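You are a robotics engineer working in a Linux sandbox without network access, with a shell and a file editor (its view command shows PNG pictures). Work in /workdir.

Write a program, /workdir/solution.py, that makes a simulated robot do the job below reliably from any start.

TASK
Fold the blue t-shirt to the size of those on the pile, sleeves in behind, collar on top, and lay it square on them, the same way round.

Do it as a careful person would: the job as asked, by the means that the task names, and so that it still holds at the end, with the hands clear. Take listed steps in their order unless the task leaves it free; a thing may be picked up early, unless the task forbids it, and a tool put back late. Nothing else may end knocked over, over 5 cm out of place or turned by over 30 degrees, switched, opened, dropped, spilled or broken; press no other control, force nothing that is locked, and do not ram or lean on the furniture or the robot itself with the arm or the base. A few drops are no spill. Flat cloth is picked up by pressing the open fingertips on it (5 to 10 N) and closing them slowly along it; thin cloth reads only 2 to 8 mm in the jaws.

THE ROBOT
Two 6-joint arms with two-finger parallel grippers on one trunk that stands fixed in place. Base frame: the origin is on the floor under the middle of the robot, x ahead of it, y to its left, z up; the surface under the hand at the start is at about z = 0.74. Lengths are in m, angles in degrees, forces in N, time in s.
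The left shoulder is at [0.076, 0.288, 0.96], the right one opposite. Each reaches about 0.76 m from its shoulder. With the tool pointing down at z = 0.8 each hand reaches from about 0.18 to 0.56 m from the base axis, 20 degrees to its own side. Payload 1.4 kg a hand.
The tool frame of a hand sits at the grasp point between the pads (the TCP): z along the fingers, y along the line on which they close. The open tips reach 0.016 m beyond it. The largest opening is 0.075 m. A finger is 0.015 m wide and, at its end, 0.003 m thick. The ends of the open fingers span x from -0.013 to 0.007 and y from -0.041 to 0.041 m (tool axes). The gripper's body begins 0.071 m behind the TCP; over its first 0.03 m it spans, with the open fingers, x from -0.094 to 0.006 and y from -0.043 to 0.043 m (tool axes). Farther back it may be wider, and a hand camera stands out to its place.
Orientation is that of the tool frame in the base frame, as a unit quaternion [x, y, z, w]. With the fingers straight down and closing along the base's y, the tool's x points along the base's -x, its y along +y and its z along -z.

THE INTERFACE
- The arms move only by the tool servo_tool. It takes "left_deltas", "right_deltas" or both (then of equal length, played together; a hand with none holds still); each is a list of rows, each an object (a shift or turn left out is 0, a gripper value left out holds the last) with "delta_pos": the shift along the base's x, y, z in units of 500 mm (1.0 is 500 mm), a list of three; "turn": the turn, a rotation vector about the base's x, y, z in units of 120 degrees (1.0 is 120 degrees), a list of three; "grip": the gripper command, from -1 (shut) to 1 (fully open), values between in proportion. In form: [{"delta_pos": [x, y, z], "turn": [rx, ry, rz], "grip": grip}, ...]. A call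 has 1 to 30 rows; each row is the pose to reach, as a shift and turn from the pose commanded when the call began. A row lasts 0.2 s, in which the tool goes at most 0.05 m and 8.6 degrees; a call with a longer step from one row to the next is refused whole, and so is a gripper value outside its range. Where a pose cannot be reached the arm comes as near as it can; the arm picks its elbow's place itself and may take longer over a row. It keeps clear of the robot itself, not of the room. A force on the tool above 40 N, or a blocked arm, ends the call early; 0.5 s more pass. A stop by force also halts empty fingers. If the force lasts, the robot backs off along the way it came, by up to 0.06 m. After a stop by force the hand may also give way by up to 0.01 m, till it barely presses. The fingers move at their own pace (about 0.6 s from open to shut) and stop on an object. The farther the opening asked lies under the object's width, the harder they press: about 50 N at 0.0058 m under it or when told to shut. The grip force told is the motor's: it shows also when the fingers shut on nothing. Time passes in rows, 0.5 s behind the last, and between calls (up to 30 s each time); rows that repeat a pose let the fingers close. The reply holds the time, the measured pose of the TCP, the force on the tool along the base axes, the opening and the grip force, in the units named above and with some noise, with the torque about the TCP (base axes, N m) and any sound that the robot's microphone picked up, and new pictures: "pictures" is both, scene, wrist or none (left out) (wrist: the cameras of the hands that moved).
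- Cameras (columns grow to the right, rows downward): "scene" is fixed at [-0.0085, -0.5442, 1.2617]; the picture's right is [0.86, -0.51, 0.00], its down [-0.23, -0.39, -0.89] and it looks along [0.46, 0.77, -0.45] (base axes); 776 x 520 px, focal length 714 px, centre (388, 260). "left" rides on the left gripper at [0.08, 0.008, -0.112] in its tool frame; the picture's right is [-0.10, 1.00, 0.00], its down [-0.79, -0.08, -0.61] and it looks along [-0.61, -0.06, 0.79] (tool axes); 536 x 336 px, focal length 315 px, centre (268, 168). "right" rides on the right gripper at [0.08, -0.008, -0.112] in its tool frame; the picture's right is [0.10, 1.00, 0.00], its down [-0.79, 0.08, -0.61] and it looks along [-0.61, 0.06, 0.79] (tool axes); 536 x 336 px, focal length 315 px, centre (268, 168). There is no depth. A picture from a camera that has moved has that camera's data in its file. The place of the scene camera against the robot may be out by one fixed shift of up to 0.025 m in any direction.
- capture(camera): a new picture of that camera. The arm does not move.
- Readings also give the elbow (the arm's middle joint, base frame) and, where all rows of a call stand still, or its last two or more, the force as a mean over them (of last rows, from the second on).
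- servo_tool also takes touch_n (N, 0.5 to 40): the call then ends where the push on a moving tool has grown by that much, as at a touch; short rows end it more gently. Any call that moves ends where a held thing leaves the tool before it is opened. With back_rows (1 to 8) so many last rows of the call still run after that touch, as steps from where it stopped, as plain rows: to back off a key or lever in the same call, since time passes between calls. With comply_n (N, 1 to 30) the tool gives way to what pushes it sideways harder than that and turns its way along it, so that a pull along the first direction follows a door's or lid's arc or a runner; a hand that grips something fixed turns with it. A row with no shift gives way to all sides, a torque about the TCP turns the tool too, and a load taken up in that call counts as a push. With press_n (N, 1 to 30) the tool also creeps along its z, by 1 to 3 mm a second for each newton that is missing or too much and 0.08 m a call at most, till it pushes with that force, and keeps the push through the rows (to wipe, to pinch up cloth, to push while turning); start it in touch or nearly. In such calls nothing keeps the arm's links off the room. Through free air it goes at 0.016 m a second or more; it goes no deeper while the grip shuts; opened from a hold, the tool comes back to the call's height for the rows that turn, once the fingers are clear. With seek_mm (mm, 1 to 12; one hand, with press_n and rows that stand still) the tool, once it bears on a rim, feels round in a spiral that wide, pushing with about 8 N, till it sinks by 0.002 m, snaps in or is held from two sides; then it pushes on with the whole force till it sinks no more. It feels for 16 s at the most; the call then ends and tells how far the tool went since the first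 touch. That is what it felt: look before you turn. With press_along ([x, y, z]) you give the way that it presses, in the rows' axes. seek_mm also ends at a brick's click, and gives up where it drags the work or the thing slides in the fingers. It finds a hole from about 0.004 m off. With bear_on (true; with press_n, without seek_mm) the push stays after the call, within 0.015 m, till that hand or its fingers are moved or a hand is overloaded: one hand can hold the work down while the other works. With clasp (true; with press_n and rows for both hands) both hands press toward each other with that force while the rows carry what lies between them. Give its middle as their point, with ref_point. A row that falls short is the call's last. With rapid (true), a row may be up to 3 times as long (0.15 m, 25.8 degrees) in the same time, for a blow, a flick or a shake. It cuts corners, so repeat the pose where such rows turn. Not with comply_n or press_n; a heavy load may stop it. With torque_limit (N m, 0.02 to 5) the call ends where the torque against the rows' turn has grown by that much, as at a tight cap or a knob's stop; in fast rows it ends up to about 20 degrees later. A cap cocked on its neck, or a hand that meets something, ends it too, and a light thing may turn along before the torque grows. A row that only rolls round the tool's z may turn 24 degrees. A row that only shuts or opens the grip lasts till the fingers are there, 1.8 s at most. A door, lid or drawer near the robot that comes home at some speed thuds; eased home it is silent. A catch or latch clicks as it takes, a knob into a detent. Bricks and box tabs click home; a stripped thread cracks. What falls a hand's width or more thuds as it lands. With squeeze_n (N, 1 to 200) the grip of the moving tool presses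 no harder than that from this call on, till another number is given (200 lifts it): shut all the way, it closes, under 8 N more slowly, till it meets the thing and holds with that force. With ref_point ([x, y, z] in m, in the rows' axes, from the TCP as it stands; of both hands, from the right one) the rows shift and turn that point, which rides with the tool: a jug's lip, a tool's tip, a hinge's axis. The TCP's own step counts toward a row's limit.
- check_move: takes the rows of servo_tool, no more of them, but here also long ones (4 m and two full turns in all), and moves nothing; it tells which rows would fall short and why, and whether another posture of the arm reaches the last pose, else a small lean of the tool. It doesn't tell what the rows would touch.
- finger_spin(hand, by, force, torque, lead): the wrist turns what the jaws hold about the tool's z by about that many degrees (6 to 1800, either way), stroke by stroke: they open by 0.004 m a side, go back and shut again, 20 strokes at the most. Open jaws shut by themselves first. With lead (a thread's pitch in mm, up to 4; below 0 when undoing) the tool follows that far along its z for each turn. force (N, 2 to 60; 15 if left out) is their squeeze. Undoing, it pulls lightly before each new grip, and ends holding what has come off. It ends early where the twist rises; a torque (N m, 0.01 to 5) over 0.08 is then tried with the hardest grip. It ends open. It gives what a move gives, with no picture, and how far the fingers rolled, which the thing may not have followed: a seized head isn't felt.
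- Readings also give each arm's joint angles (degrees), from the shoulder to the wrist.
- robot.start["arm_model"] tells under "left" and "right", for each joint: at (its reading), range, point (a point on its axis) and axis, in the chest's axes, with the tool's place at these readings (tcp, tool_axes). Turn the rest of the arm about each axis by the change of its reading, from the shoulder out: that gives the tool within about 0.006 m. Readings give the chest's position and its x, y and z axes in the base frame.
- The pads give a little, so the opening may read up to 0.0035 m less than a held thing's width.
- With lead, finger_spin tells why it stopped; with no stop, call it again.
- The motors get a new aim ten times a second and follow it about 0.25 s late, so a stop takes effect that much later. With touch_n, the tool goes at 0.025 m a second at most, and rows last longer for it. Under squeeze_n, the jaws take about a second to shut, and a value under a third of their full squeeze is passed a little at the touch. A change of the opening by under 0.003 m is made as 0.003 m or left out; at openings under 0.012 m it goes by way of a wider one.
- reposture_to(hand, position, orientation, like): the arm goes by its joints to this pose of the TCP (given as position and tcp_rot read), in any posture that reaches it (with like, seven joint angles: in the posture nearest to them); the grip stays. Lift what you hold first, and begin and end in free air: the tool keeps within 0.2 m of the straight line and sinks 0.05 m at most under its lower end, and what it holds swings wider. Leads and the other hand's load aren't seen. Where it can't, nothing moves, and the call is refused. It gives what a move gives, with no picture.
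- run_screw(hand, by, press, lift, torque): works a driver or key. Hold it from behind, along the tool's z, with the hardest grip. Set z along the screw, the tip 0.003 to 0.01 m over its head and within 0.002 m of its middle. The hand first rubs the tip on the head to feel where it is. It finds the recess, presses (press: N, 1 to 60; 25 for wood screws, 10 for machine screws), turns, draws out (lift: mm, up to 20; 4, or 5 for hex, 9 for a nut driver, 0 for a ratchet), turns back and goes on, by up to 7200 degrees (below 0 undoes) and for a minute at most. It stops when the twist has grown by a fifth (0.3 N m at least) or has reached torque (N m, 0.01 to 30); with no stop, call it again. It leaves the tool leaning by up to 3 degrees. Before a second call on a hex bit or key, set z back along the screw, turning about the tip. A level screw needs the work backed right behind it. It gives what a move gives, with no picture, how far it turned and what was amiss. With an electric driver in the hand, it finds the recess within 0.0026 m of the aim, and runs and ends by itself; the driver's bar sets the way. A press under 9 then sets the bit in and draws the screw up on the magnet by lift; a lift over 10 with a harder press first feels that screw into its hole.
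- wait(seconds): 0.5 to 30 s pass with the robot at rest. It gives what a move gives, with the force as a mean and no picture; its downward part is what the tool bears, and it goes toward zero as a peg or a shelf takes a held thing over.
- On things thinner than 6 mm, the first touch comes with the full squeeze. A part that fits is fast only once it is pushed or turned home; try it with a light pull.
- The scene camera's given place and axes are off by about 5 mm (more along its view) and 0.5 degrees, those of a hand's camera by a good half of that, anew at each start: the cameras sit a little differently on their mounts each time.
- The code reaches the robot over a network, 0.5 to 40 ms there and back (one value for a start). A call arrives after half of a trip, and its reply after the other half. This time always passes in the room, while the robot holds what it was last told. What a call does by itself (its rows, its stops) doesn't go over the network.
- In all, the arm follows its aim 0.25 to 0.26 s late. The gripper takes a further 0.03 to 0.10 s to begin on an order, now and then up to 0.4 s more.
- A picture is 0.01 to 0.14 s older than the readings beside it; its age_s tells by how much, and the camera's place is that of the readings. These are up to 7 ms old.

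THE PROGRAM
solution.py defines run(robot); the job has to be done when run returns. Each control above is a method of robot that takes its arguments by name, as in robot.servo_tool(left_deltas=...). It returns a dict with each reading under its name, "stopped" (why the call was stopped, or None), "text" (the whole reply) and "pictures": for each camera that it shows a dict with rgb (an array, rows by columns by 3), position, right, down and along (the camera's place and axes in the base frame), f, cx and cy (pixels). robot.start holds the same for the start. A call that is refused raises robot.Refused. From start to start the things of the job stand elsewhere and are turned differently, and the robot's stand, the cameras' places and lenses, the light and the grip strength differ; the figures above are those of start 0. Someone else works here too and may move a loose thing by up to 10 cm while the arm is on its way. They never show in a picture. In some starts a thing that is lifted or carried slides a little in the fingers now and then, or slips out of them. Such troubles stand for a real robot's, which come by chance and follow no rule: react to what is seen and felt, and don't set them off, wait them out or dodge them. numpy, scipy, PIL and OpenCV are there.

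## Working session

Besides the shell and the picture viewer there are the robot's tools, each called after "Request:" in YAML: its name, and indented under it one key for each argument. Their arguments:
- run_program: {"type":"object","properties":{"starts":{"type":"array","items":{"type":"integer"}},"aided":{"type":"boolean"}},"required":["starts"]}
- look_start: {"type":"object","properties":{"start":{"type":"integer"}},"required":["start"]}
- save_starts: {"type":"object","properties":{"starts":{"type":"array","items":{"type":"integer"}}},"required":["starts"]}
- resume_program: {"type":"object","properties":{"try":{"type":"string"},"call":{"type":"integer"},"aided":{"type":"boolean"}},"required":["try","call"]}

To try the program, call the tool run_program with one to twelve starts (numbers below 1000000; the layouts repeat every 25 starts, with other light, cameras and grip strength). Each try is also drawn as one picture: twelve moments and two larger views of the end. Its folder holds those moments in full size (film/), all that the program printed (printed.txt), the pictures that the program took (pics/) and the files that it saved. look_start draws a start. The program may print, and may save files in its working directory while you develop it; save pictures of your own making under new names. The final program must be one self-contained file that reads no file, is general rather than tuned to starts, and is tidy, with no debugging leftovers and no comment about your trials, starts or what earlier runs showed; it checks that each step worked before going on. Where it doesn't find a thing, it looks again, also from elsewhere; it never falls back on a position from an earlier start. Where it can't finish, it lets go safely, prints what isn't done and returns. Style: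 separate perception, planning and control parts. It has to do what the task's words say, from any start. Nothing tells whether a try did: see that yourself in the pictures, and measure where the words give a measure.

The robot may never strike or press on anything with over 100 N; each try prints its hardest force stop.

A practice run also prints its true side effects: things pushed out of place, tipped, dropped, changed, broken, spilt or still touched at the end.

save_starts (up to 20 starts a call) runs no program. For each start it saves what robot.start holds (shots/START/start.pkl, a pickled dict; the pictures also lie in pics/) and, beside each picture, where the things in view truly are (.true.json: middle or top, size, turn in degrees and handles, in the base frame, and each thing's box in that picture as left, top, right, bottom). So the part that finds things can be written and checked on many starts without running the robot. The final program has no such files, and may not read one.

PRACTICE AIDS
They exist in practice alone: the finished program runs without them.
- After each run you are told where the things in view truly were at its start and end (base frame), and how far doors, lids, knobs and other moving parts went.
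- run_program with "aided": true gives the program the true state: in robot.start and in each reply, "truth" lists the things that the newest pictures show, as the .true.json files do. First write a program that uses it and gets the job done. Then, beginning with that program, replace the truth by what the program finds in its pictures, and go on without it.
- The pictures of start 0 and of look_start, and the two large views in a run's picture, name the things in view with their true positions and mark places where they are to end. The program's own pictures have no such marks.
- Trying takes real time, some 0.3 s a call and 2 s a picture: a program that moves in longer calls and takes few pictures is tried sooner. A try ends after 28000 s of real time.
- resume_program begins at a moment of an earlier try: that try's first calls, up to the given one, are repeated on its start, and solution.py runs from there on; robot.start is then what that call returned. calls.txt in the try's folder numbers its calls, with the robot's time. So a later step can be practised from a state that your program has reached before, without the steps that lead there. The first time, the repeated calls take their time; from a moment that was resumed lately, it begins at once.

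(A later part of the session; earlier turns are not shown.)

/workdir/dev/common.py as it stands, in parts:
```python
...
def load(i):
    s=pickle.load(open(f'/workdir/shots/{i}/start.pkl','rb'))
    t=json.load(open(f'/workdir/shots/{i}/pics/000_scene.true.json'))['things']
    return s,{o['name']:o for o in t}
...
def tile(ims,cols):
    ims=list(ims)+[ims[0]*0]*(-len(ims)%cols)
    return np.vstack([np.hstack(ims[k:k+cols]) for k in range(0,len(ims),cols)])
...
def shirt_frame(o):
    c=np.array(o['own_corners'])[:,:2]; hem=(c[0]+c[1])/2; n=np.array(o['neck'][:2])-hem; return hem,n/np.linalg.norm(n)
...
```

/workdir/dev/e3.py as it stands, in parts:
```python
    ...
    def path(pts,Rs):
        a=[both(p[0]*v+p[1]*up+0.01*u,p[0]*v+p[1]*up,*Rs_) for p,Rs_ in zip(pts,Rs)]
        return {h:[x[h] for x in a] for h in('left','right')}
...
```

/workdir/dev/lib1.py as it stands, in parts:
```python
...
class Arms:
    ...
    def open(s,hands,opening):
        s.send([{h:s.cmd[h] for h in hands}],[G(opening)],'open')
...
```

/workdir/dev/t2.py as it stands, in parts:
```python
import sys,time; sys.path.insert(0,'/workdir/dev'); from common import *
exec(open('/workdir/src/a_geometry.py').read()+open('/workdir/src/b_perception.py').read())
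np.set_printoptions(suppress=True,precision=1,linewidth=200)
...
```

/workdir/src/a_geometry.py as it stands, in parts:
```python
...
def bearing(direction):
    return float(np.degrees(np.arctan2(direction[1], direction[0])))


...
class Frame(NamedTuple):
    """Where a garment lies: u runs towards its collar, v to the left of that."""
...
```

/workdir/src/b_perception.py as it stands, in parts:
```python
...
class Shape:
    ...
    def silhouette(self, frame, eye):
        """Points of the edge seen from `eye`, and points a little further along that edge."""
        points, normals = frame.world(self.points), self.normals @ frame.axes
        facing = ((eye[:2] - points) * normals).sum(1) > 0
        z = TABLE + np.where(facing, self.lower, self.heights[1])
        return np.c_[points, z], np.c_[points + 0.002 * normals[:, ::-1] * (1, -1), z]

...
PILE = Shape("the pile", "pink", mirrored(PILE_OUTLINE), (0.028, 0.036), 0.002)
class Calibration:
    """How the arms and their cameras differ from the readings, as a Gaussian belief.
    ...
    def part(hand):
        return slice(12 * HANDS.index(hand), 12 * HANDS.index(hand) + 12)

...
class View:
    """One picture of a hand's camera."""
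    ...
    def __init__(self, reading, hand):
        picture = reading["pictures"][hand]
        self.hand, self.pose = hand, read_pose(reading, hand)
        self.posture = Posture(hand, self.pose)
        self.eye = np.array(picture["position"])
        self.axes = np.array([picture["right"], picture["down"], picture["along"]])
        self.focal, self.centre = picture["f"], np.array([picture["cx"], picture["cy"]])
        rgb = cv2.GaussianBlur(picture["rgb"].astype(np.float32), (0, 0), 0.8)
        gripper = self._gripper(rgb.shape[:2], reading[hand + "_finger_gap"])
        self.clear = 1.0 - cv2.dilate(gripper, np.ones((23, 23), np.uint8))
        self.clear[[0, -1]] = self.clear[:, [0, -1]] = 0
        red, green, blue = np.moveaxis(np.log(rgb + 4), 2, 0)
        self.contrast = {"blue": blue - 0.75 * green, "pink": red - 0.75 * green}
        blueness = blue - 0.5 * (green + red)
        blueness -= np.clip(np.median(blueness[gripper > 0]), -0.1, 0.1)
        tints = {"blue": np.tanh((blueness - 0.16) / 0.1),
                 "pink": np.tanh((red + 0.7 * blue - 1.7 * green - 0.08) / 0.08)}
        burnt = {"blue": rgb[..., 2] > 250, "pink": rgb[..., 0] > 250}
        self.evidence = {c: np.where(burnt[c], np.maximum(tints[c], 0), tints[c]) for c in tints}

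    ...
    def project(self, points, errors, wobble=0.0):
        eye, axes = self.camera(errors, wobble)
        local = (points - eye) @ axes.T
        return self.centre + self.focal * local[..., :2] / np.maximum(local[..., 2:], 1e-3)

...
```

```bash
cd /workdir; cat > dev/rec.py <<'E'
import sys,os; sys.path.insert(0,'/workdir/dev'); from common import *
exec(''.join(open('/workdir/src/'+f).read() for f in sorted(os.listdir('/workdir/src')) if f[0] in 'abc'))
np.set_printoptions(suppress=True,precision=1,linewidth=200)
def recs(run,st): return pickle.load(open(f'/workdir/runs/{run}_start{st}/rec.pkl','rb'))
def calib(r):
    c=Calibration(); c.mean=r['mean'].copy(); c.covariance=r['cov'].copy(); return c
def true_pile(r): o=r['truth']['pink']; return Frame(*o['centre'][:2],o['yaw']+90)
def true_shirt(r): o,n=shirt_frame(r['truth']['blue']); return Frame(*o,bearing(n))
def overlay(r,shape,frame,mean=None,w=390,tag=''):
    v=View(r['reading'],r['hand']); im=r['reading']['pictures'][r['hand']]['rgb'][...,::-1].copy(); mean=r['mean'] if mean is None else mean
    if shape is not None:
        for q in v.project(shape.silhouette(frame,v.eye)[0],mean[Calibration.part(r['hand'])]): cv2.circle(im,tuple(np.clip(q,-9999,9999).astype(int).tolist()),2,(0,0,255),-1)
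    im=cv2.resize(im[::-1,::-1],(w,w*336//536),interpolation=cv2.INTER_AREA); cv2.putText(im,tag+' '+r['hand'][0],(3,14),0,.5,(0,255,255),1); return im
E
python - <<'E'
import sys; sys.path.insert(0,'dev'); from rec import *
ims=[]
for st,idx in((4,(2,8,9,10)),(13,(2,4,11,12)),(53,(2,11,12,17)),(1012,(7,9,10,18))):
    R=recs('027',st)
    for i in idx: ims.append(overlay(R[i],PILE,true_pile(R[i]),tag=f'{st}:{i}'))
cv2.imwrite('v/a.png',tile(ims,4))
E
```

```text
(no output)
```

View /workdir/v/a.png

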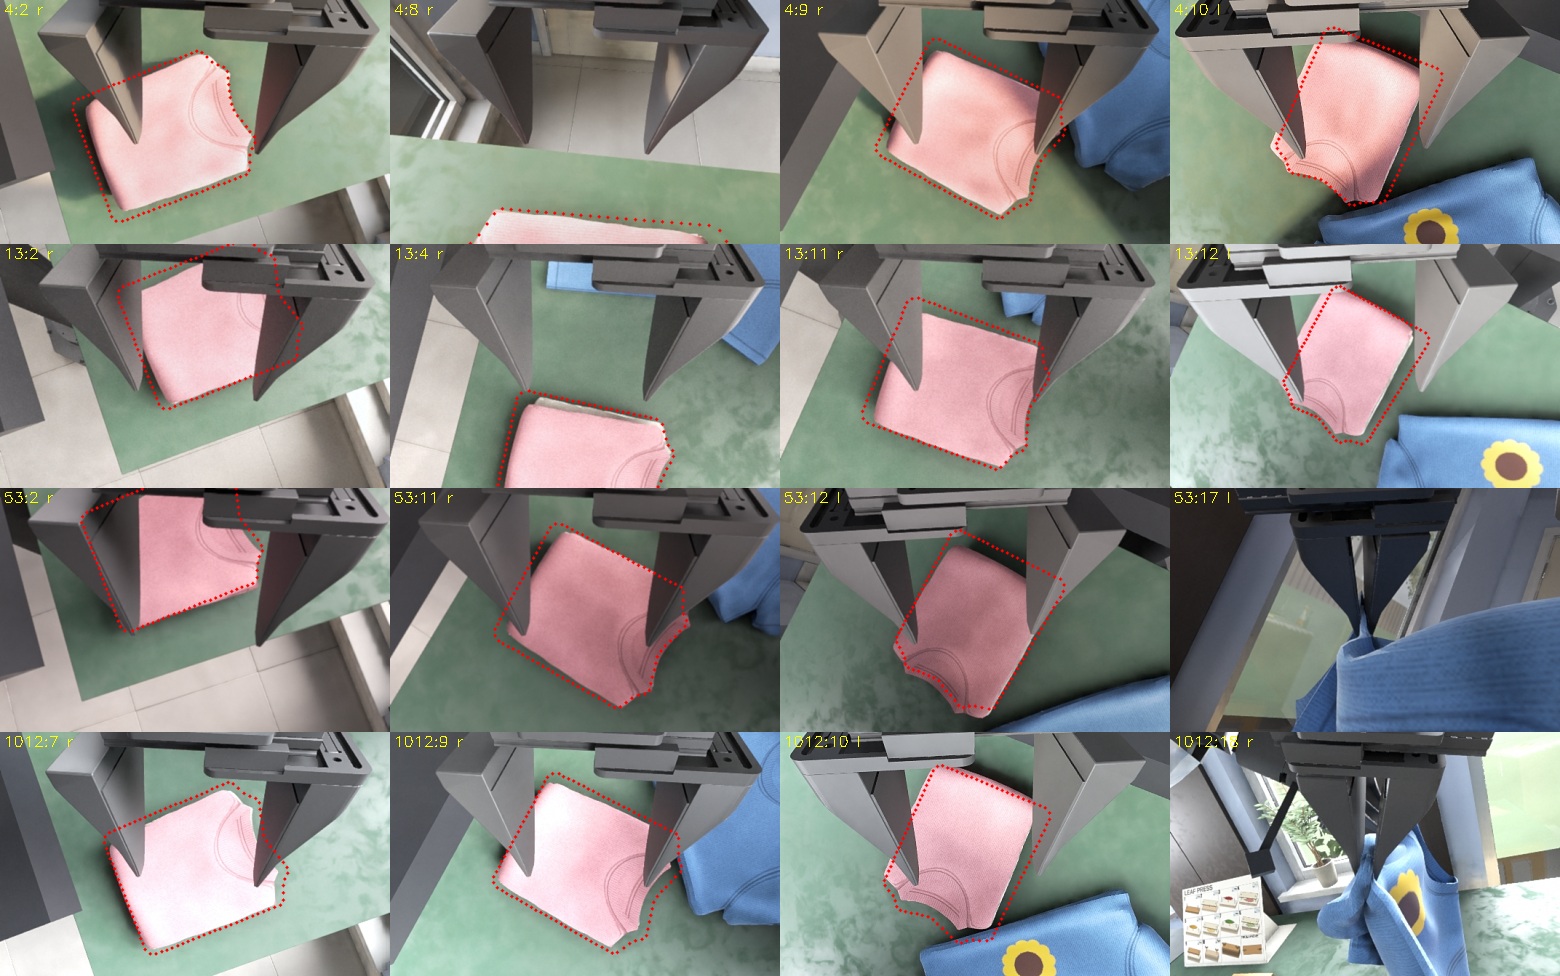

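```bash
cd /workdir && ls && wc -l src/* && cat src/a_geometry.py src/b_perception.py
```

```text
build.sh
dev
log.txt
pics
runs
shots
solution.py
src
start0
v
  133 src/a_geometry.py
  256 src/b_perception.py
  204 src/c_planning.py
  145 src/d_control.py
  109 src/e_job.py
    1 src/y_vars.py
   54 src/z_hook.py
  902 total
"""Fold the blue t-shirt and lay it on the pile.

The shirt is folded by hanging it from a fold line and laying it down again, first across
(hem half behind), then lengthwise (sleeves behind). The second lay is made straight onto the
pile. Both hands are needed for it, so the pile is slid to where both reach, and back afterwards.

Parts: geometry, perception, planning, control, job. Lengths are in m, angles in degrees.
"""
from typing import NamedTuple

import cv2
import numpy as np
from scipy.ndimage import gaussian_filter1d, map_coordinates, minimum_filter1d
from scipy.spatial.transform import Rotation


class Unfinished(Exception):
    """The job cannot go on; the message says why."""


# ======================================================================================
# Geometry
# ======================================================================================

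HANDS = ("left", "right")
TABLE = 0.74
UP = np.array([0.0, 0.0, 1.0])
TIP = 0.016                                   # from the TCP to the fingertips
WIDE_OPEN = 0.075
SHOULDER = {"left": np.array([0.06, 0.3, 0.96]), "right": np.array([0.06, -0.3, 0.96])}
UPPER_ARM, FOREARM, WRIST_LINK = 0.264, 0.2523, 0.0738
WRIST_TO_TIP = np.array([0.0435, 0.0, 0.1827])    # tool axes
ELBOW_BEND = 13.77                            # the forearm's crank at a reading of zero


def heading(angle):
    return np.array([np.cos(np.radians(angle)), np.sin(np.radians(angle))])


def bearing(direction):
    return float(np.degrees(np.arctan2(direction[1], direction[0])))


def turn(vector):
    return Rotation.from_rotvec(vector, degrees=True).as_matrix()


def turn_between(a, b):
    return Rotation.from_matrix(b @ a.T).as_rotvec(degrees=True)


class Frame(NamedTuple):
    """Where a garment lies: u runs towards its collar, v to the left of that."""
    x: float
    y: float
    angle: float

    @property
    def xy(self):
        return np.array([self.x, self.y])

    @property
    def axes(self):
        return np.array([heading(self.angle), heading(self.angle + 90)])

    def world(self, points):
        return self.xy + np.asarray(points) @ self.axes

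    def local(self, points):
        return (np.asarray(points) - self.xy) @ self.axes.T

    def shifted(self, u, v=0.0):
        return Frame(*self.world((u, v)), self.angle)

    def distance(self, other, span=0.15):
        """How far a point within `span` of the origin moves between the two frames."""
        return np.linalg.norm(self.xy - other.xy) + span * np.radians(abs(self.angle - other.angle))


class Pose(NamedTuple):
    """A hand: the point between its fingertips and the tool's axes as columns."""
    tip: np.ndarray
    rot: np.ndarray

    def moved(self, shift, rotation=(0, 0, 0)):
        return Pose(self.tip + shift, turn(rotation) @ self.rot)


def hand_pose(xy, height, yaw, tilt=(0, 0)):
    """Fingers down, camera looking along `yaw`, tips swung out by the level vector `tilt`."""
    rot = turn([tilt[1], -tilt[0], 0]) @ turn([0, 0, yaw]) @ np.diag([-1.0, 1.0, -1.0])
    return Pose(np.array([xy[0], xy[1], TABLE + height]), rot)


def read_pose(reading, hand):
    rot = Rotation.from_quat(reading[hand + "_tcp_rot"]).as_matrix()
    return Pose(np.array(reading[hand + "_position"]) + TIP * rot[:, 2], rot)


class Posture:
    """The joints of an arm at a pose: their angles, axes and lever on the fingertips."""

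    def __init__(self, hand, pose):
        base, along = SHOULDER[hand], pose.rot[:, 2]
        wrist = pose.tip - pose.rot @ WRIST_TO_TIP
        azimuth = bearing(wrist - base)
        out, self.side = np.append(heading(azimuth), 0), np.append(heading(azimuth + 90), 0)
        pitch = np.arctan2(along @ out, along[2]) % (2 * np.pi)
        link = np.sin(pitch) * out + np.cos(pitch) * UP
        shoulder, knuckle = base + 0.02 * out, wrist - WRIST_LINK * link
        span = knuckle - shoulder
        self.stretch = np.linalg.norm(span)
        bend = np.arccos(np.clip((self.stretch ** 2 - UPPER_ARM ** 2 - FOREARM ** 2)
                                 / (2 * UPPER_ARM * FOREARM), -1, 1))
        lift = (np.arctan2(span @ out, span[2])
                - np.arctan2(FOREARM * np.sin(bend), UPPER_ARM + FOREARM * np.cos(bend)))
        elbow = shoulder + UPPER_ARM * (np.sin(lift) * out + np.cos(lift) * UP)
        swing = np.cross(link, self.side)
        self.elbow = np.degrees(bend) + ELBOW_BEND
        self.wrist = np.degrees(pitch - lift) - self.elbow
        self.roll = bearing([-swing @ pose.rot[:, 0], swing @ pose.rot[:, 1]])
        self.axes = np.array([UP, self.side, self.side, self.side, swing, along])
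        self.levers = np.cross(self.axes, pose.tip - [base, shoulder, elbow, knuckle, wrist, wrist])

    @property
    def reachable(self):
        return self.stretch < 0.503 and self.wrist < 83 and self.elbow < 170

    def effect(self, changes):
        """Shift and turn of the fingertips for small changes of the joint angles."""
        return np.radians(changes) @ self.levers, changes @ self.axes


# ======================================================================================
# Perception
# ======================================================================================

def mirrored(half):
    """A whole outline from its left half, which runs from the near edge to the collar."""
    return np.array(half + [(u, -v) for u, v in half[::-1] if v], float)


class Shape:
    """What a garment looks like from above, in its own frame.

    `firm` tells which outline points keep their place, `slack` how well they do, `heights`
    where the sides begin and end, and `badge` how far along u the printed flower is.
    """
    BADGE_RADIUS = 0.039

    def __init__(self, name, colour, outline, heights, slack, badge=None, firm=lambda u, v: True):
        self.name, self.colour, self.outline = name, colour, outline
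        self.heights, self.slack, self.badge = heights, slack, badge
        marks = []                                    # u, v, outward normal, lower height
        for a, b in zip(outline, np.roll(outline, -1, 0)):
            count = max(1, int(np.linalg.norm(b - a) / 0.008))
            normal = heading(bearing(b - a) + 90)
            points = a + np.outer((np.arange(count) + 0.5) / count, b - a)
            marks += [(*p, *normal, heights[0]) for p in points if firm(*p)]
        if badge is not None:
            rim = [heading(a) for a in np.linspace(0, 360, 32, endpoint=False)]
            marks += [(*((badge, 0) + self.BADGE_RADIUS * d), *-d, heights[1]) for d in rim]
        marks = np.array(marks)
        self.points, self.normals, self.lower = marks[:, :2], marks[:, 2:4], marks[:, 4]
        self.middle = (outline[:, 0].min() + outline[:, 0].max()) / 2

    def silhouette(self, frame, eye):
        """Points of the edge seen from `eye`, and points a little further along that edge."""
        points, normals = frame.world(self.points), self.normals @ frame.axes
        facing = ((eye[:2] - points) * normals).sum(1) > 0
        z = TABLE + np.where(facing, self.lower, self.heights[1])
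        return np.c_[points, z], np.c_[points + 0.002 * normals[:, ::-1] * (1, -1), z]

    def template(self, angle, cell):
        """Positive on the garment, negative round it and on its print; centred on its middle."""
        frame = Frame(0, 0, angle).shifted(-self.middle)
        outline = frame.world(self.outline) / cell
        half = int(np.abs(outline).max()) + 9
        inside = np.zeros((2 * half + 1,) * 2, np.uint8)
        cv2.fillPoly(inside, [np.round(outline + half).astype(np.int32)], 1)
        template = np.where(inside, 1.0, -1.5) * cv2.dilate(inside, np.ones((15, 15), np.uint8))
        if self.badge is not None:
            centre = np.round(frame.world((self.badge, 0)) / cell + half).astype(int)
            cv2.circle(template, tuple(centre.tolist()), round(self.BADGE_RADIUS / cell), -3.0, -1)
        return template.astype(np.float32)


SHIRT_OUTLINE = [(0, 0.1665), (0.26, 0.165), (0.245, 0.205), (0.344, 0.252), (0.405, 0.137),
                 (0.435, 0.066), (0.449, 0.054), (0.434, 0)]
HALVED_OUTLINE = [(0, 0.165), (0.03, 0.195), (0.125, 0.22), (0.2, 0.16), (0.211, 0.066),
                  (0.225, 0.054), (0.211, 0)]
PILE_OUTLINE = [(-0.1145, 0.086), (-0.106, 0.0935), (0.088, 0.0935), (0.101, 0.066),
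                (0.1145, 0.054), (0.1, 0)]
PILE_HEIGHT, PILE_WIDTH, PILE_LENGTH = 0.042, 0.189, 0.229

FLAT_SHIRT = Shape("the blue t-shirt", "blue", mirrored(SHIRT_OUTLINE), (0.003, 0.006), 0.002, badge=0.289)
HALVED_SHIRT = Shape("the half-folded t-shirt", "blue", mirrored(HALVED_OUTLINE), (0.007, 0.013), 0.004,
                     badge=0.065, firm=lambda u, v: abs(v) < (0.13 if u < 0.1 else 0.06))
PILE = Shape("the pile", "pink", mirrored(PILE_OUTLINE), (0.028, 0.036), 0.002)


class Calibration:
    """How the arms and their cameras differ from the readings, as a Gaussian belief.

    For each hand: six joint offsets, then the camera's turn and shift on its mount.
    """
    SPREAD = np.array([1.5, 2.5, 3, 3, 3, 4] + [0.3] * 3 + [0.002] * 3)
    DRIFT = np.array([0.12] * 6 + [0] * 6)
    TIP_SPREAD = 0.008

    def __init__(self):
        self.mean = np.zeros(24)
        information = np.diag(np.tile(self.SPREAD, 2) ** -2.0)
        for hand, side in zip(HANDS, (1, -1)):
            joints = slice(self.part(hand).start, self.part(hand).start + 6)
            for x, y, height in ((0.3, 0.15, 0.2), (0.45, 0.15, 0.05), (0.35, 0.35, 0.05)):
                levers = np.radians(Posture(hand, hand_pose((x, side * y), height, 0)).levers)
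                information[joints, joints] += levers @ levers.T / self.TIP_SPREAD ** 2
        self.covariance = np.linalg.inv(information)

    @staticmethod
    def part(hand):
        return slice(12 * HANDS.index(hand), 12 * HANDS.index(hand) + 12)

    def error(self, hand, pose):
        """Shift and turn from where a hand is read to be to where it is."""
        return Posture(hand, pose).effect(self.mean[self.part(hand)][:6])

    def learn(self, mean, covariance):
        self.mean, self.covariance = mean, covariance + np.diag(np.tile(self.DRIFT, 2) ** 2)


class View:
    """One picture of a hand's camera."""
    FINGER = np.array([(0.007, 0, 0.016), (-0.013, 0, 0.016), (0.007, 0.0035, 0.016),
                       (0.006, 0, -0.071), (-0.07, 0, -0.071), (0.006, 0.0285, -0.06)])
    PALM = np.array([(0.006, 0.12, -0.062), (0.006, -0.12, -0.062), (-0.09, 0.14, -0.1), (-0.09, -0.14, -0.1)])

    def __init__(self, reading, hand):
        picture = reading["pictures"][hand]
        self.hand, self.pose = hand, read_pose(reading, hand)
        self.posture = Posture(hand, self.pose)
        self.eye = np.array(picture["position"])
        self.axes = np.array([picture["right"], picture["down"], picture["along"]])
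        self.focal, self.centre = picture["f"], np.array([picture["cx"], picture["cy"]])
        rgb = cv2.GaussianBlur(picture["rgb"].astype(np.float32), (0, 0), 0.8)
        gripper = self._gripper(rgb.shape[:2], reading[hand + "_finger_gap"])
        self.clear = 1.0 - cv2.dilate(gripper, np.ones((23, 23), np.uint8))
        self.clear[[0, -1]] = self.clear[:, [0, -1]] = 0
        red, green, blue = np.moveaxis(np.log(rgb + 4), 2, 0)
        self.contrast = {"blue": blue - 0.75 * green, "pink": red - 0.75 * green}
        blueness = blue - 0.5 * (green + red)
        blueness -= np.clip(np.median(blueness[gripper > 0]), -0.1, 0.1)
        tints = {"blue": np.tanh((blueness - 0.16) / 0.1),
                 "pink": np.tanh((red + 0.7 * blue - 1.7 * green - 0.08) / 0.08)}
        burnt = {"blue": rgb[..., 2] > 250, "pink": rgb[..., 0] > 250}
        self.evidence = {c: np.where(burnt[c], np.maximum(tints[c], 0), tints[c]) for c in tints}

    def _gripper(self, size, gap):
        mask = np.zeros(size, np.uint8)
        finger = self.FINGER + (0, gap / 2, 0)
        for part in (finger, finger * (1, -1, 1), self.PALM):
            pixels = self.project(self.pose.tip + (part - (0, 0, TIP)) @ self.pose.rot.T, np.zeros(12))
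            cv2.fillConvexPoly(mask, cv2.convexHull(pixels.astype(np.int32)), 1)
        return mask

    def camera(self, errors, wobble=0.0):
        """The camera's true place and axes, given this arm's part of the calibration."""
        shift, rotation = self.posture.effect(errors[:6])
        swing = turn(rotation + wobble)
        eye = self.pose.tip + shift + swing @ (self.eye - self.pose.tip + self.pose.rot @ errors[9:12])
        return eye, self.axes @ (swing @ turn(self.pose.rot @ errors[6:9])).T

    def project(self, points, errors, wobble=0.0):
        eye, axes = self.camera(errors, wobble)
        local = (points - eye) @ axes.T
        return self.centre + self.focal * local[..., :2] / np.maximum(local[..., 2:], 1e-3)

    @staticmethod
    def sample(image, pixels, order=1):
        return map_coordinates(image, [pixels[..., 1] - 0.5, pixels[..., 0] - 0.5], order=order)

    def edges(self, colour, pixels, normals, window):
        """For each pixel: is it in sight, does the colour end within the window, and how far out."""
        steps = np.arange(-window - 4, window + 5)
        probes = pixels[:, None] + steps[None, :, None] * normals[:, None]
        drop = -gaussian_filter1d(self.sample(self.contrast[colour], probes), 1.3, axis=1, order=1)
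        clear = minimum_filter1d(self.sample(self.clear, probes, 0), 7, axis=1)
        drop, clear, steps = (drop * clear)[:, 3:-3], clear[:, 3:-3], steps[3:-3]
        best = 1 + drop[:, 1:-1].argmax(1)
        before, peak, after = (drop[np.arange(len(drop)), best + k] for k in (-1, 0, 1))
        offset = steps[best] + 0.5 * (before - after) / np.minimum(before - 2 * peak + after, -1e-6)
        in_sight = clear[:, window + 1] > 0
        found = in_sight & (peak > 0.022) & (np.minimum(before, after) > 0) & (peak >= np.maximum(before, after))
        return in_sight, found, np.where(found, offset, 0.0)


def evidence_map(views, calibration, colour, places, height):
    """How much the given places look like that colour: 1 surely, -1 surely not, 0 unseen."""
    points = np.dstack([places, np.full(places.shape[:2], TABLE + height)])
    total, seen = np.zeros(places.shape[:2]), np.zeros(places.shape[:2])
    for view in views:
        pixels = view.project(points, calibration.mean[calibration.part(view.hand)])
        clear = view.sample(view.clear, pixels, 0)
        total += clear * view.sample(view.evidence[colour], pixels)
        seen += clear
    return (total / np.maximum(seen, 1)).astype(np.float32)


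def search(shape, views, calibration, near=None, cell=0.005):
    """The rough frame of a shape on the table, preferring places near an earlier frame."""
    places = np.dstack(np.meshgrid(np.arange(0.1, 0.9, cell), np.arange(-0.8, 0.7, cell)))
    evidence = evidence_map(views, calibration, shape.colour, places, shape.heights[1])
    evidence = np.maximum(evidence, 0.25 * evidence)      # the colour counts for more than its absence
    pull, ahead = 0.0, 0.0
    if near is not None:
        pull, ahead = np.linalg.norm(places - near.world((shape.middle, 0)), axis=2) / 0.1, near.angle
    best = (-np.inf, None)
    for angle in ahead + np.arange(-45, 46, 3):
        template = shape.template(angle, cell)
        score = cv2.filter2D(evidence, -1, template, borderType=cv2.BORDER_CONSTANT) / np.abs(template).sum()
        score = score - 0.02 * (pull + abs(angle - ahead) / 45)
        cell_index = np.unravel_index(score.argmax(), score.shape)
        if score[cell_index] > best[0]:
            best = (score[cell_index], Frame(*places[cell_index], angle).shifted(-shape.middle))
    return best[1]


class Sighting(NamedTuple):
    frame: Frame
    support: float          # share of the outline in sight that lies on an edge
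    spread: float           # how well the frame is pinned down
    mean: np.ndarray        # the calibration that goes with the frame
    covariance: np.ndarray


def fit(shape, frame, views, calibration, adjust):
    """Lay the shape's outline on the edges in the views; with `adjust` the calibration may give."""
    prior = np.r_[frame, calibration.mean, np.zeros(3 * len(views))]
    information = np.diag(np.r_[0.03, 0.03, 8, np.full(24, 1e-6), np.full(3 * len(views), 0.25)] ** -2)
    if adjust:
        information[3:27, 3:27] = np.linalg.inv(calibration.covariance)
    state = prior.copy()
    for window in (36, 28, 20, 12, 8, 5, 4, 4):
        rows, offsets, sighted = [], [], 0
        for number, view in enumerate(views):
            own = np.r_[0:3, 3 + np.arange(24)[calibration.part(view.hand)], 27 + 3 * number + np.arange(3)]

            def outline(values, which=0):
                points = shape.silhouette(Frame(*values[:3]), view.eye)[which]
                return view.project(points, values[3:15], values[15:])

            pixels = outline(state[own])
            along = outline(state[own], 1) - pixels
            normals = along[:, ::-1] * (1, -1) / (np.linalg.norm(along, axis=1, keepdims=True) + 1e-9)
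            in_sight, found, offset = view.edges(shape.colour, pixels, normals, window)
            distance = np.linalg.norm(shape.silhouette(Frame(*state[:3]), view.eye)[0] - view.eye, axis=1)
            noise = np.hypot(1.5, shape.slack * view.focal / distance)
            slopes = np.zeros((len(pixels), len(state)))
            for index, nudge in zip(own, 1e-6 * np.eye(len(own))):
                slopes[:, index] = ((outline(state[own] + nudge) - pixels) * normals).sum(1) / 1e-6
            rows.append((slopes / noise[:, None])[found])
            offsets.append((offset / noise)[found])
            sighted += in_sight.sum()
        rows, offsets, step = np.vstack(rows), np.concatenate(offsets), np.zeros(len(state))
        for _ in range(6):
            weights = 1 / (1 + ((offsets - rows @ step) / (window / 6)) ** 2)
            hessian = rows.T @ (rows * weights[:, None]) + information
            step = np.linalg.solve(hessian, rows.T @ (offsets * weights) + information @ (prior - state))
        state += step
    support = (np.abs(offsets - rows @ step) < 1).sum() / max(sighted, 40)
    spreads = np.sqrt(np.diag(np.linalg.inv(hessian[:3, :3])))
    spread = np.hypot(*spreads[:2]) + 0.15 * np.radians(spreads[2])
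    return Sighting(Frame(*state[:3]), support, spread, state[3:27], np.linalg.inv(hessian)[3:27, 3:27])


def locate(shape, views, calibration, near=None, adjust=False):
    """The frame of a shape in the views, or None where they don't show it clearly."""
    starts = [search(shape, views, calibration, near)] + ([near] if near is not None else [])
    best = max((fit(shape, start, views, calibration, adjust) for start in starts), key=lambda s: s.support)
    inside = best.frame.world(np.linspace(0.9 * shape.points + 0.1 * np.array([shape.middle, 0]), (shape.middle, 0), 8))
    colour = evidence_map(views, calibration, shape.colour, inside, shape.heights[1]).mean()
    if best.support < 0.5 or best.spread > 0.008 or colour < -0.1:
        return None
    if adjust:
        calibration.learn(best.mean, best.covariance)
    return best.frame
```

```bash
cd /workdir && cat src/c_planning.py src/d_control.py
```

```text
# ======================================================================================
# Planning
# ======================================================================================
# A move is a dict {hand: Pose}; a path is a list of moves.

REST = {"left": hand_pose((0.27, 0.32), 0.24, -10, (10, 0)),
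        "right": hand_pose((0.27, -0.32), 0.24, 0, (10, 0))}
MOST_ROLL = 108

HALF_FOLD_AT = 0.22        # from the hem
HALF_FOLD_GRIP = 0.143     # to either side of the middle
SIDE_FOLD_AT = 0.09        # to the left of the middle
SIDE_FOLD_GRIP = (0.02, 0.174)     # from the first fold


def raised(move, height):
    return {hand: pose.moved(UP * height) for hand, pose in move.items()}


def step_count(a, b, step, angle_step=7):
    return max(1, *(int(np.ceil(max(np.linalg.norm(a[hand].tip - b[hand].tip) / step,
                                    np.linalg.norm(turn_between(a[hand].rot, b[hand].rot)) / angle_step)))
                    for hand in b))


def line(a, b, step, angle_step=7):
    """The straight path from one move to the next, without the first."""
    count = step_count(a, b, step, angle_step)
    return [{hand: a[hand].moved((b[hand].tip - a[hand].tip) * share, turn_between(a[hand].rot, b[hand].rot) * share)
             for hand in b} for share in np.arange(1, count + 1) / count]


def within_reach(hand, poses):
    """The same fingertip path, with the hand gradually leaning and rolling where the arm needs it."""
    def ramped(needs):
        index = np.arange(len(needs))
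        return (np.asarray(needs) - 3 * np.abs(index[:, None] - index)).max(1)

    def leaning(pose, angle):
        return pose.moved(0, -angle * Posture(hand, pose).side)

    leans = [next((a for a in range(0, 60, 2) if Posture(hand, leaning(p, a)).reachable), 60) for p in poses]
    poses = [leaning(p, a) for p, a in zip(poses, ramped(leans))]
    rolls = np.array([Posture(hand, p).roll for p in poses])
    way = np.sign(rolls[np.abs(rolls).argmax()])
    return [p.moved(0, -way * a * p.rot[:, 2]) for p, a in zip(poses, ramped(np.maximum(way * rolls - MOST_ROLL, 0)))]


def stance(hand, xy, yaw, least, most=35):
    """The smallest change of yaw, and then the smallest pitch, that lets a hand press at a place."""
    for change in sorted(range(-40, 41, 5), key=abs):
        for pitch in range(least, most + 1):
            tilt = pitch * heading(yaw + change)
            if all(Posture(hand, hand_pose(xy, h, yaw + change, tilt)).reachable for h in (-0.025, 0.04)):
                return change, pitch
    raise Unfinished(f"the {hand} hand cannot reach the t-shirt")


def viewpoint(hand, xy, height=0.42, ray=36):
    """A pose that shows a place between the open fingers, from as nearly overhead as can be."""
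    target = np.array([*xy, TABLE])
    azimuth = bearing(target - SHOULDER[hand])
    cos, sin = heading(ray)
    for back in np.arange(0, 0.45, 0.03):
        for lower in (0, 0.03, 0.06):
            eye = target + (height - lower) * UP - back * np.append(heading(azimuth), 0)
            sight = (target - eye) / np.linalg.norm(target - eye)
            for across in (90, 75, 60, 45, 30):
                closing = np.append(heading(azimuth + 90 + (across if hand == "right" else -across)), 0)
                closing = closing - sight * (closing @ sight)
                closing /= np.linalg.norm(closing)
                behind = np.cross(closing, sight)
                rot = np.column_stack([cos * behind - sin * sight, closing, sin * behind + cos * sight])
                pose = Pose(eye - rot @ (0.08, 0, -0.112 - TIP), rot)
                posture = Posture(hand, pose)
                if posture.reachable and abs(posture.roll) < MOST_ROLL:
                    return pose
    return REST[hand]


class Hold(NamedTuple):
    """Both hands on one fold line, which runs along `angle` from the right hand to the left.

    Yaws count from that line; a pitch swings the tips along the hand's yaw, a lean to the
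    right of the line. `rise` is how much higher the right hand is than the left.
    """
    x: float
    y: float
    angle: float
    height: float
    span: float
    left_yaw: float
    right_yaw: float
    left_pitch: float
    right_pitch: float
    left_lean: float = 0.0
    right_lean: float = 0.0
    rise: float = 0.0

    def move(self):
        move = {}
        for hand, side, yaw, pitch, lean in (("left", 1, self.left_yaw, self.left_pitch, self.left_lean),
                                             ("right", -1, self.right_yaw, self.right_pitch, self.right_lean)):
            xy = (self.x, self.y) + side * self.span / 2 * heading(self.angle)
            tilt = pitch * heading(self.angle + yaw) + lean * heading(self.angle - 90)
            move[hand] = hand_pose(xy, self.height - side * self.rise / 2, self.angle + yaw, tilt)
        return move


def through(holds, step):
    """The path through a row of holds, without the first; the hands keep their distance."""
    path = []
    for a, b in zip(holds, holds[1:]):
        count = step_count(a.move(), b.move(), step)
        path += [Hold(*values).move() for values in np.linspace(a, b, count + 1)[1:]]
    return path


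def half_fold_grip(shirt):
    """The hands on the flat shirt's waist line, facing each other."""
    left_yaw, left_pitch = stance("left", shirt.world((HALF_FOLD_AT, HALF_FOLD_GRIP)), shirt.angle - 90, 10)
    right_yaw, right_pitch = stance("right", shirt.world((HALF_FOLD_AT, -HALF_FOLD_GRIP)), shirt.angle + 90, 10)
    return Hold(*shirt.world((HALF_FOLD_AT, 0)), shirt.angle + 90, 0, 2 * HALF_FOLD_GRIP,
                left_yaw - 180, right_yaw, left_pitch, right_pitch)


def half_fold_paths(grip, target):
    """Hang the shirt from its waist, then draw it down so that it trails out, face up, at the target."""
    span = grip.span + 0.006

    def over(u, height, lean):
        return Hold(*target.world((u, 0)), target.angle + 90, height, span, -180, -10, 10, 12, lean, lean)

    top = over(0.21, 0.24, 20)
    carry = [grip, grip._replace(height=0.05, span=span - 0.002),
             grip._replace(height=0.24, span=span, left_lean=10, right_lean=10), top]
    lay = [top, over(0.19, 0.19, 25), over(0.10, 0.10, 25), over(0.04, 0.045, 20), over(0, 0.022, 10)]
    return through(carry, 0.03), through(lay, 0.025)


def side_fold_grip(halved):
    """The hands one behind the other on the line where the left sleeve is to turn under."""
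    near, far = SIDE_FOLD_GRIP
    left_yaw, left_pitch = stance("left", halved.world((far, SIDE_FOLD_AT)), halved.angle - 10, 5)
    right_yaw, right_pitch = stance("right", halved.world((near, SIDE_FOLD_AT)), halved.angle, 28, 40)
    return Hold(*halved.world(((near + far) / 2, SIDE_FOLD_AT)), halved.angle, 0.003, far - near,
                left_yaw - 10, right_yaw, left_pitch, right_pitch)


LAY = dict(u=-0.012, v=0.062, width=0.165, rise=0.03, drag=0.0, arc=0.62, start=0.03)


def side_fold_paths(grip, pile):
    """Hang the shirt over the pile and lay it in an S: out to the right, and back over itself.

    The long right flap goes down first and ends up underneath; the short left one hangs
    inside the second stroke, so both sleeves are behind the front panel.
    """
    span, end = grip.span + 0.004, pile.shifted(LAY["u"], LAY["v"])
    width, rise, drag, arc = LAY["width"], LAY["rise"], LAY["drag"], LAY["arc"]

    def over(right, height, rise=0.0, lean=15):
        return Hold(*end.world((0, -right)), pile.angle, PILE_HEIGHT + height, span, -20, 0, 5, 8, 20, -lean, rise)

    top, out = over(LAY["start"] - drag, 0.345, rise), width + 0.015
    carry = [grip, grip._replace(height=0.05),
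             grip._replace(height=0.36, span=span, left_lean=10, right_lean=-10), top]
    lay = [top, over(LAY["start"] - drag, 0.325, rise), over(out - drag, width, rise), over(out, width, rise),
           over(out * (1 - arc), width * arc + 0.005), over(0.025, 0.045, lean=10), over(0, 0.026, lean=5)]
    return through(carry, 0.03), through(lay, 0.02)


def workplaces(pile):
    """Where to lay the half-folded shirt, and where to slide the pile to.

    The right hand must reach the first and the left hand the second; they must not overlap,
    and the shirt should stay as near the middle of the table as that allows.
    """
    corners = mirrored([(0, 0.165), (0.03, 0.205), (0.125, 0.24), (0.19, 0.137)])
    rim = np.vstack([np.linspace(a, b, 12) for a, b in zip(corners, np.roll(corners, -1, 0))])
    best = (np.inf,)
    for y in np.arange(-0.19, -0.125, 0.01):
        station = pile.shifted(0, (y - pile.y) / pile.axes[1, 1])
        left_reach = np.linalg.norm(station.world((0.065, -0.105)) - SHOULDER["left"][:2])
        for angle in range(35, 51, 5):
            for x in np.arange(0.37, 0.425, 0.01):
                spread = Frame(x, 0, angle).world(rim)
                beside = spread[spread[:, 0] < station.x + 0.135, 1]
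                halved = Frame(x, y + 0.115 - beside.min(initial=0), angle)
                if halved.world((-0.05, HALF_FOLD_GRIP))[0] < 0.255 or halved.world((-0.115, SIDE_FOLD_AT))[0] < 0.22:
                    continue
                right_reach = np.linalg.norm(halved.world((0.2, -HALF_FOLD_GRIP)) - SHOULDER["right"][:2])
                cost = halved.y + spread[:, 1].max() + 4 * max(0, right_reach - 0.68) + 4 * max(0, left_reach - 0.67)
                if cost < best[0]:
                    best = (cost, halved, station)
    return best[1:]


def pusher(pile, way, gap, height):
    """The right hand's open fingertips beside the pile, to push it to its left (1) or right (-1)."""
    xy = pile.world((0.004, -way * (PILE_WIDTH / 2 + 0.004 + gap)))
    return {"right": hand_pose(xy, height, pile.angle - 90 * way, 8 * way * pile.axes[1])}


# ======================================================================================
# Control
# ======================================================================================

class Arms:
    """Moves the hands through true poses, allowing for the calibration and the soft joints."""
    STIFFNESS = np.array([80, 72, 80, 20, 30, 30.0])      # N m per radian

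    def __init__(self, robot, calibration):
        self.robot, self.calibration, self.reading = robot, calibration, robot.start
        self.sent = {hand: read_pose(robot.start, hand) for hand in HANDS}

    # ---- state

    def _true(self, hand, pose):
        return pose.moved(*self.calibration.error(hand, pose))

    def aim(self, hands=HANDS):
        return {hand: self._true(hand, self.sent[hand]) for hand in hands}

    def where(self, hand):
        return self._true(hand, read_pose(self.reading, hand))

    def gap(self, hand):
        return self.reading[hand + "_finger_gap"]

    def push_down(self, hand):
        return self.reading.get(hand + "_mean force", self.reading[hand + "_wrist_force"])[2]

    def view(self, hand):
        return View({**self.reading, "pictures": self.robot.capture(camera=hand)["pictures"]}, hand)

    # ---- calls

    def _commands(self, path, ease):
        """The poses to command so that the fingertips truly follow the path."""
        columns = {}
        for hand in path[0]:
            wanted = [move[hand] for move in path]
            poses = [p.moved(0, -self.calibration.error(hand, p)[1]) for p in wanted]
            poses = within_reach(hand, poses) if ease else poses
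            columns[hand] = [p.moved(-self.calibration.error(hand, p)[0]) for p in poses]
        commands, last = [], self.sent
        for poses in zip(*columns.values()):
            move = dict(zip(columns, poses))
            commands += line(last, move, 0.045, 8)
            last = move
        return commands

    def _call(self, commands, openings=None, **options):
        """One call of servo_tool; tells whether it ran to its end."""
        for hand in commands[0]:
            start, rows = self.sent[hand], []
            for move in commands:
                shift = move[hand].tip - start.tip - TIP * (move[hand].rot[:, 2] - start.rot[:, 2])
                rows.append({"delta_pos": (shift / 0.5).tolist(),
                             "turn": (turn_between(start.rot, move[hand].rot) / 120).tolist()})
            for row, opening in zip(rows, openings or ()):
                row["grip"] = 2 * opening / WIDE_OPEN - 1
            options[hand + "_deltas"] = rows
        self.reading = self.robot.servo_tool(**options)
        whole = not self.reading["stopped"] and "out of reach" not in self.reading["text"]
        self.sent.update(commands[-1] if whole else {hand: read_pose(self.reading, hand) for hand in commands[0]})
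        return whole

    def follow(self, path, opening=None, settle=0, ease=True):
        """Run along a path; tells whether it got to the end."""
        commands = self._commands(path, ease)
        commands += commands[-1:] * settle
        for first in range(0, len(commands), 30):
            part = commands[first:first + 30]
            if not self._call(part, None if opening is None else [opening] * len(part)):
                return False
        return True

    def go(self, *moves, step=0.04, **options):
        """Straight through the given moves; tells whether it got to the end."""
        path, last = [], self.aim()
        for move in moves:
            path += line(last, move, step)
            last = move
        return self.follow(path, **options)

    def grip(self, hands, opening, **options):
        return self._call([{hand: self.sent[hand] for hand in hands}], [opening], **options)

    # ---- skills

    def rest(self, *hands):
        for hand in hands:
            if np.linalg.norm(self.aim()[hand].tip - REST[hand].tip) > 0.02:
                self.fly({hand: REST[hand]})

    def fly(self, move, opening=WIDE_OPEN):
        """Through free air, above everything on the table, with the wrists turning the free way round."""
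        def above(pose):
            return pose.moved(UP * max(0, TABLE + 0.16 - pose.tip[2]))

        start, halfway = self.aim(move), {}
        for hand, goal in move.items():
            middle = (above(start[hand]).tip + above(goal).tip) / 2
            halfway[hand] = line(start, {hand: goal}, np.inf, np.inf)[0][hand]
            halfway[hand] = Pose(middle, turn(turn_between(start[hand].rot, goal.rot) / 2) @ start[hand].rot)
            if abs(Posture(hand, start[hand]).roll - Posture(hand, goal).roll) > 120:
                halfway[hand] = hand_pose(middle, middle[2] - TABLE, bearing(middle - SHOULDER[hand]))
        return self.go({hand: above(pose) for hand, pose in start.items()}, halfway,
                       {hand: above(pose) for hand, pose in move.items()}, move, opening=opening, settle=1)

    def _pressing(self, move, forces):
        """The aim beyond a touch at which the soft joints yield so as to press straight down."""
        aim = {}
        for hand, pose in move.items():
            posture = Posture(hand, pose)
            aim[hand] = pose.moved(*posture.effect(-np.degrees(forces[hand] * posture.levers[:, 2] / self.STIFFNESS)))
        return aim

    def pinch(self, move, opening, force):
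        """Press the open fingertips on the cloth and close them slowly along it."""
        touch = {hand: p.moved(UP * max(-0.007 * p.rot[2, 0], 0.013 * p.rot[2, 0])) for hand, p in move.items()}
        forces = dict.fromkeys(move, force)
        self.go(raised(touch, 0.02), step=0.03, opening=opening, ease=False)
        self.go(touch, self._pressing(touch, forces), step=0.007, settle=3, ease=False)
        for _ in range(2):
            missing = {hand: force - self.push_down(hand) for hand in move}
            if max(missing.values()) < 1.5:
                break
            forces = {hand: forces[hand] + np.clip(missing[hand], 0, 4) for hand in move}
            self.go(self._pressing(touch, forces), step=0.007, settle=3, ease=False)
        aim = {hand: self.sent[hand] for hand in move}
        rows = [raised(aim, 0.0003 * (row % 2)) for row in range(8)]      # moving rows keep their pace
        if not self._call(rows, np.linspace(opening, 0, 9)[1:].tolist()):
            self._call(line(self.sent, aim, 0.01))
        self.grip(move, 0.0)
        self.grip(move, 0.0, squeeze_n=55)

    def release(self, direction, floor, length):
        """Open a little and draw the fingers out of the fold, smoothing its edge down as they go."""
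        self.grip(HANDS, 0.02)
        start = self.aim()
        stroke = [{hand: Pose(np.append(p.tip[:2] + out * direction, TABLE + floor + height), p.rot)
                   for hand, p in start.items()} for out, height in ((0.02, 0.018), (0.035, 0.009), (length, 0.009))]
        self.go(*stroke, step=0.012)
        self.go(raised(stroke[-1], 0.06), raised(stroke[-1], 0.16))
```

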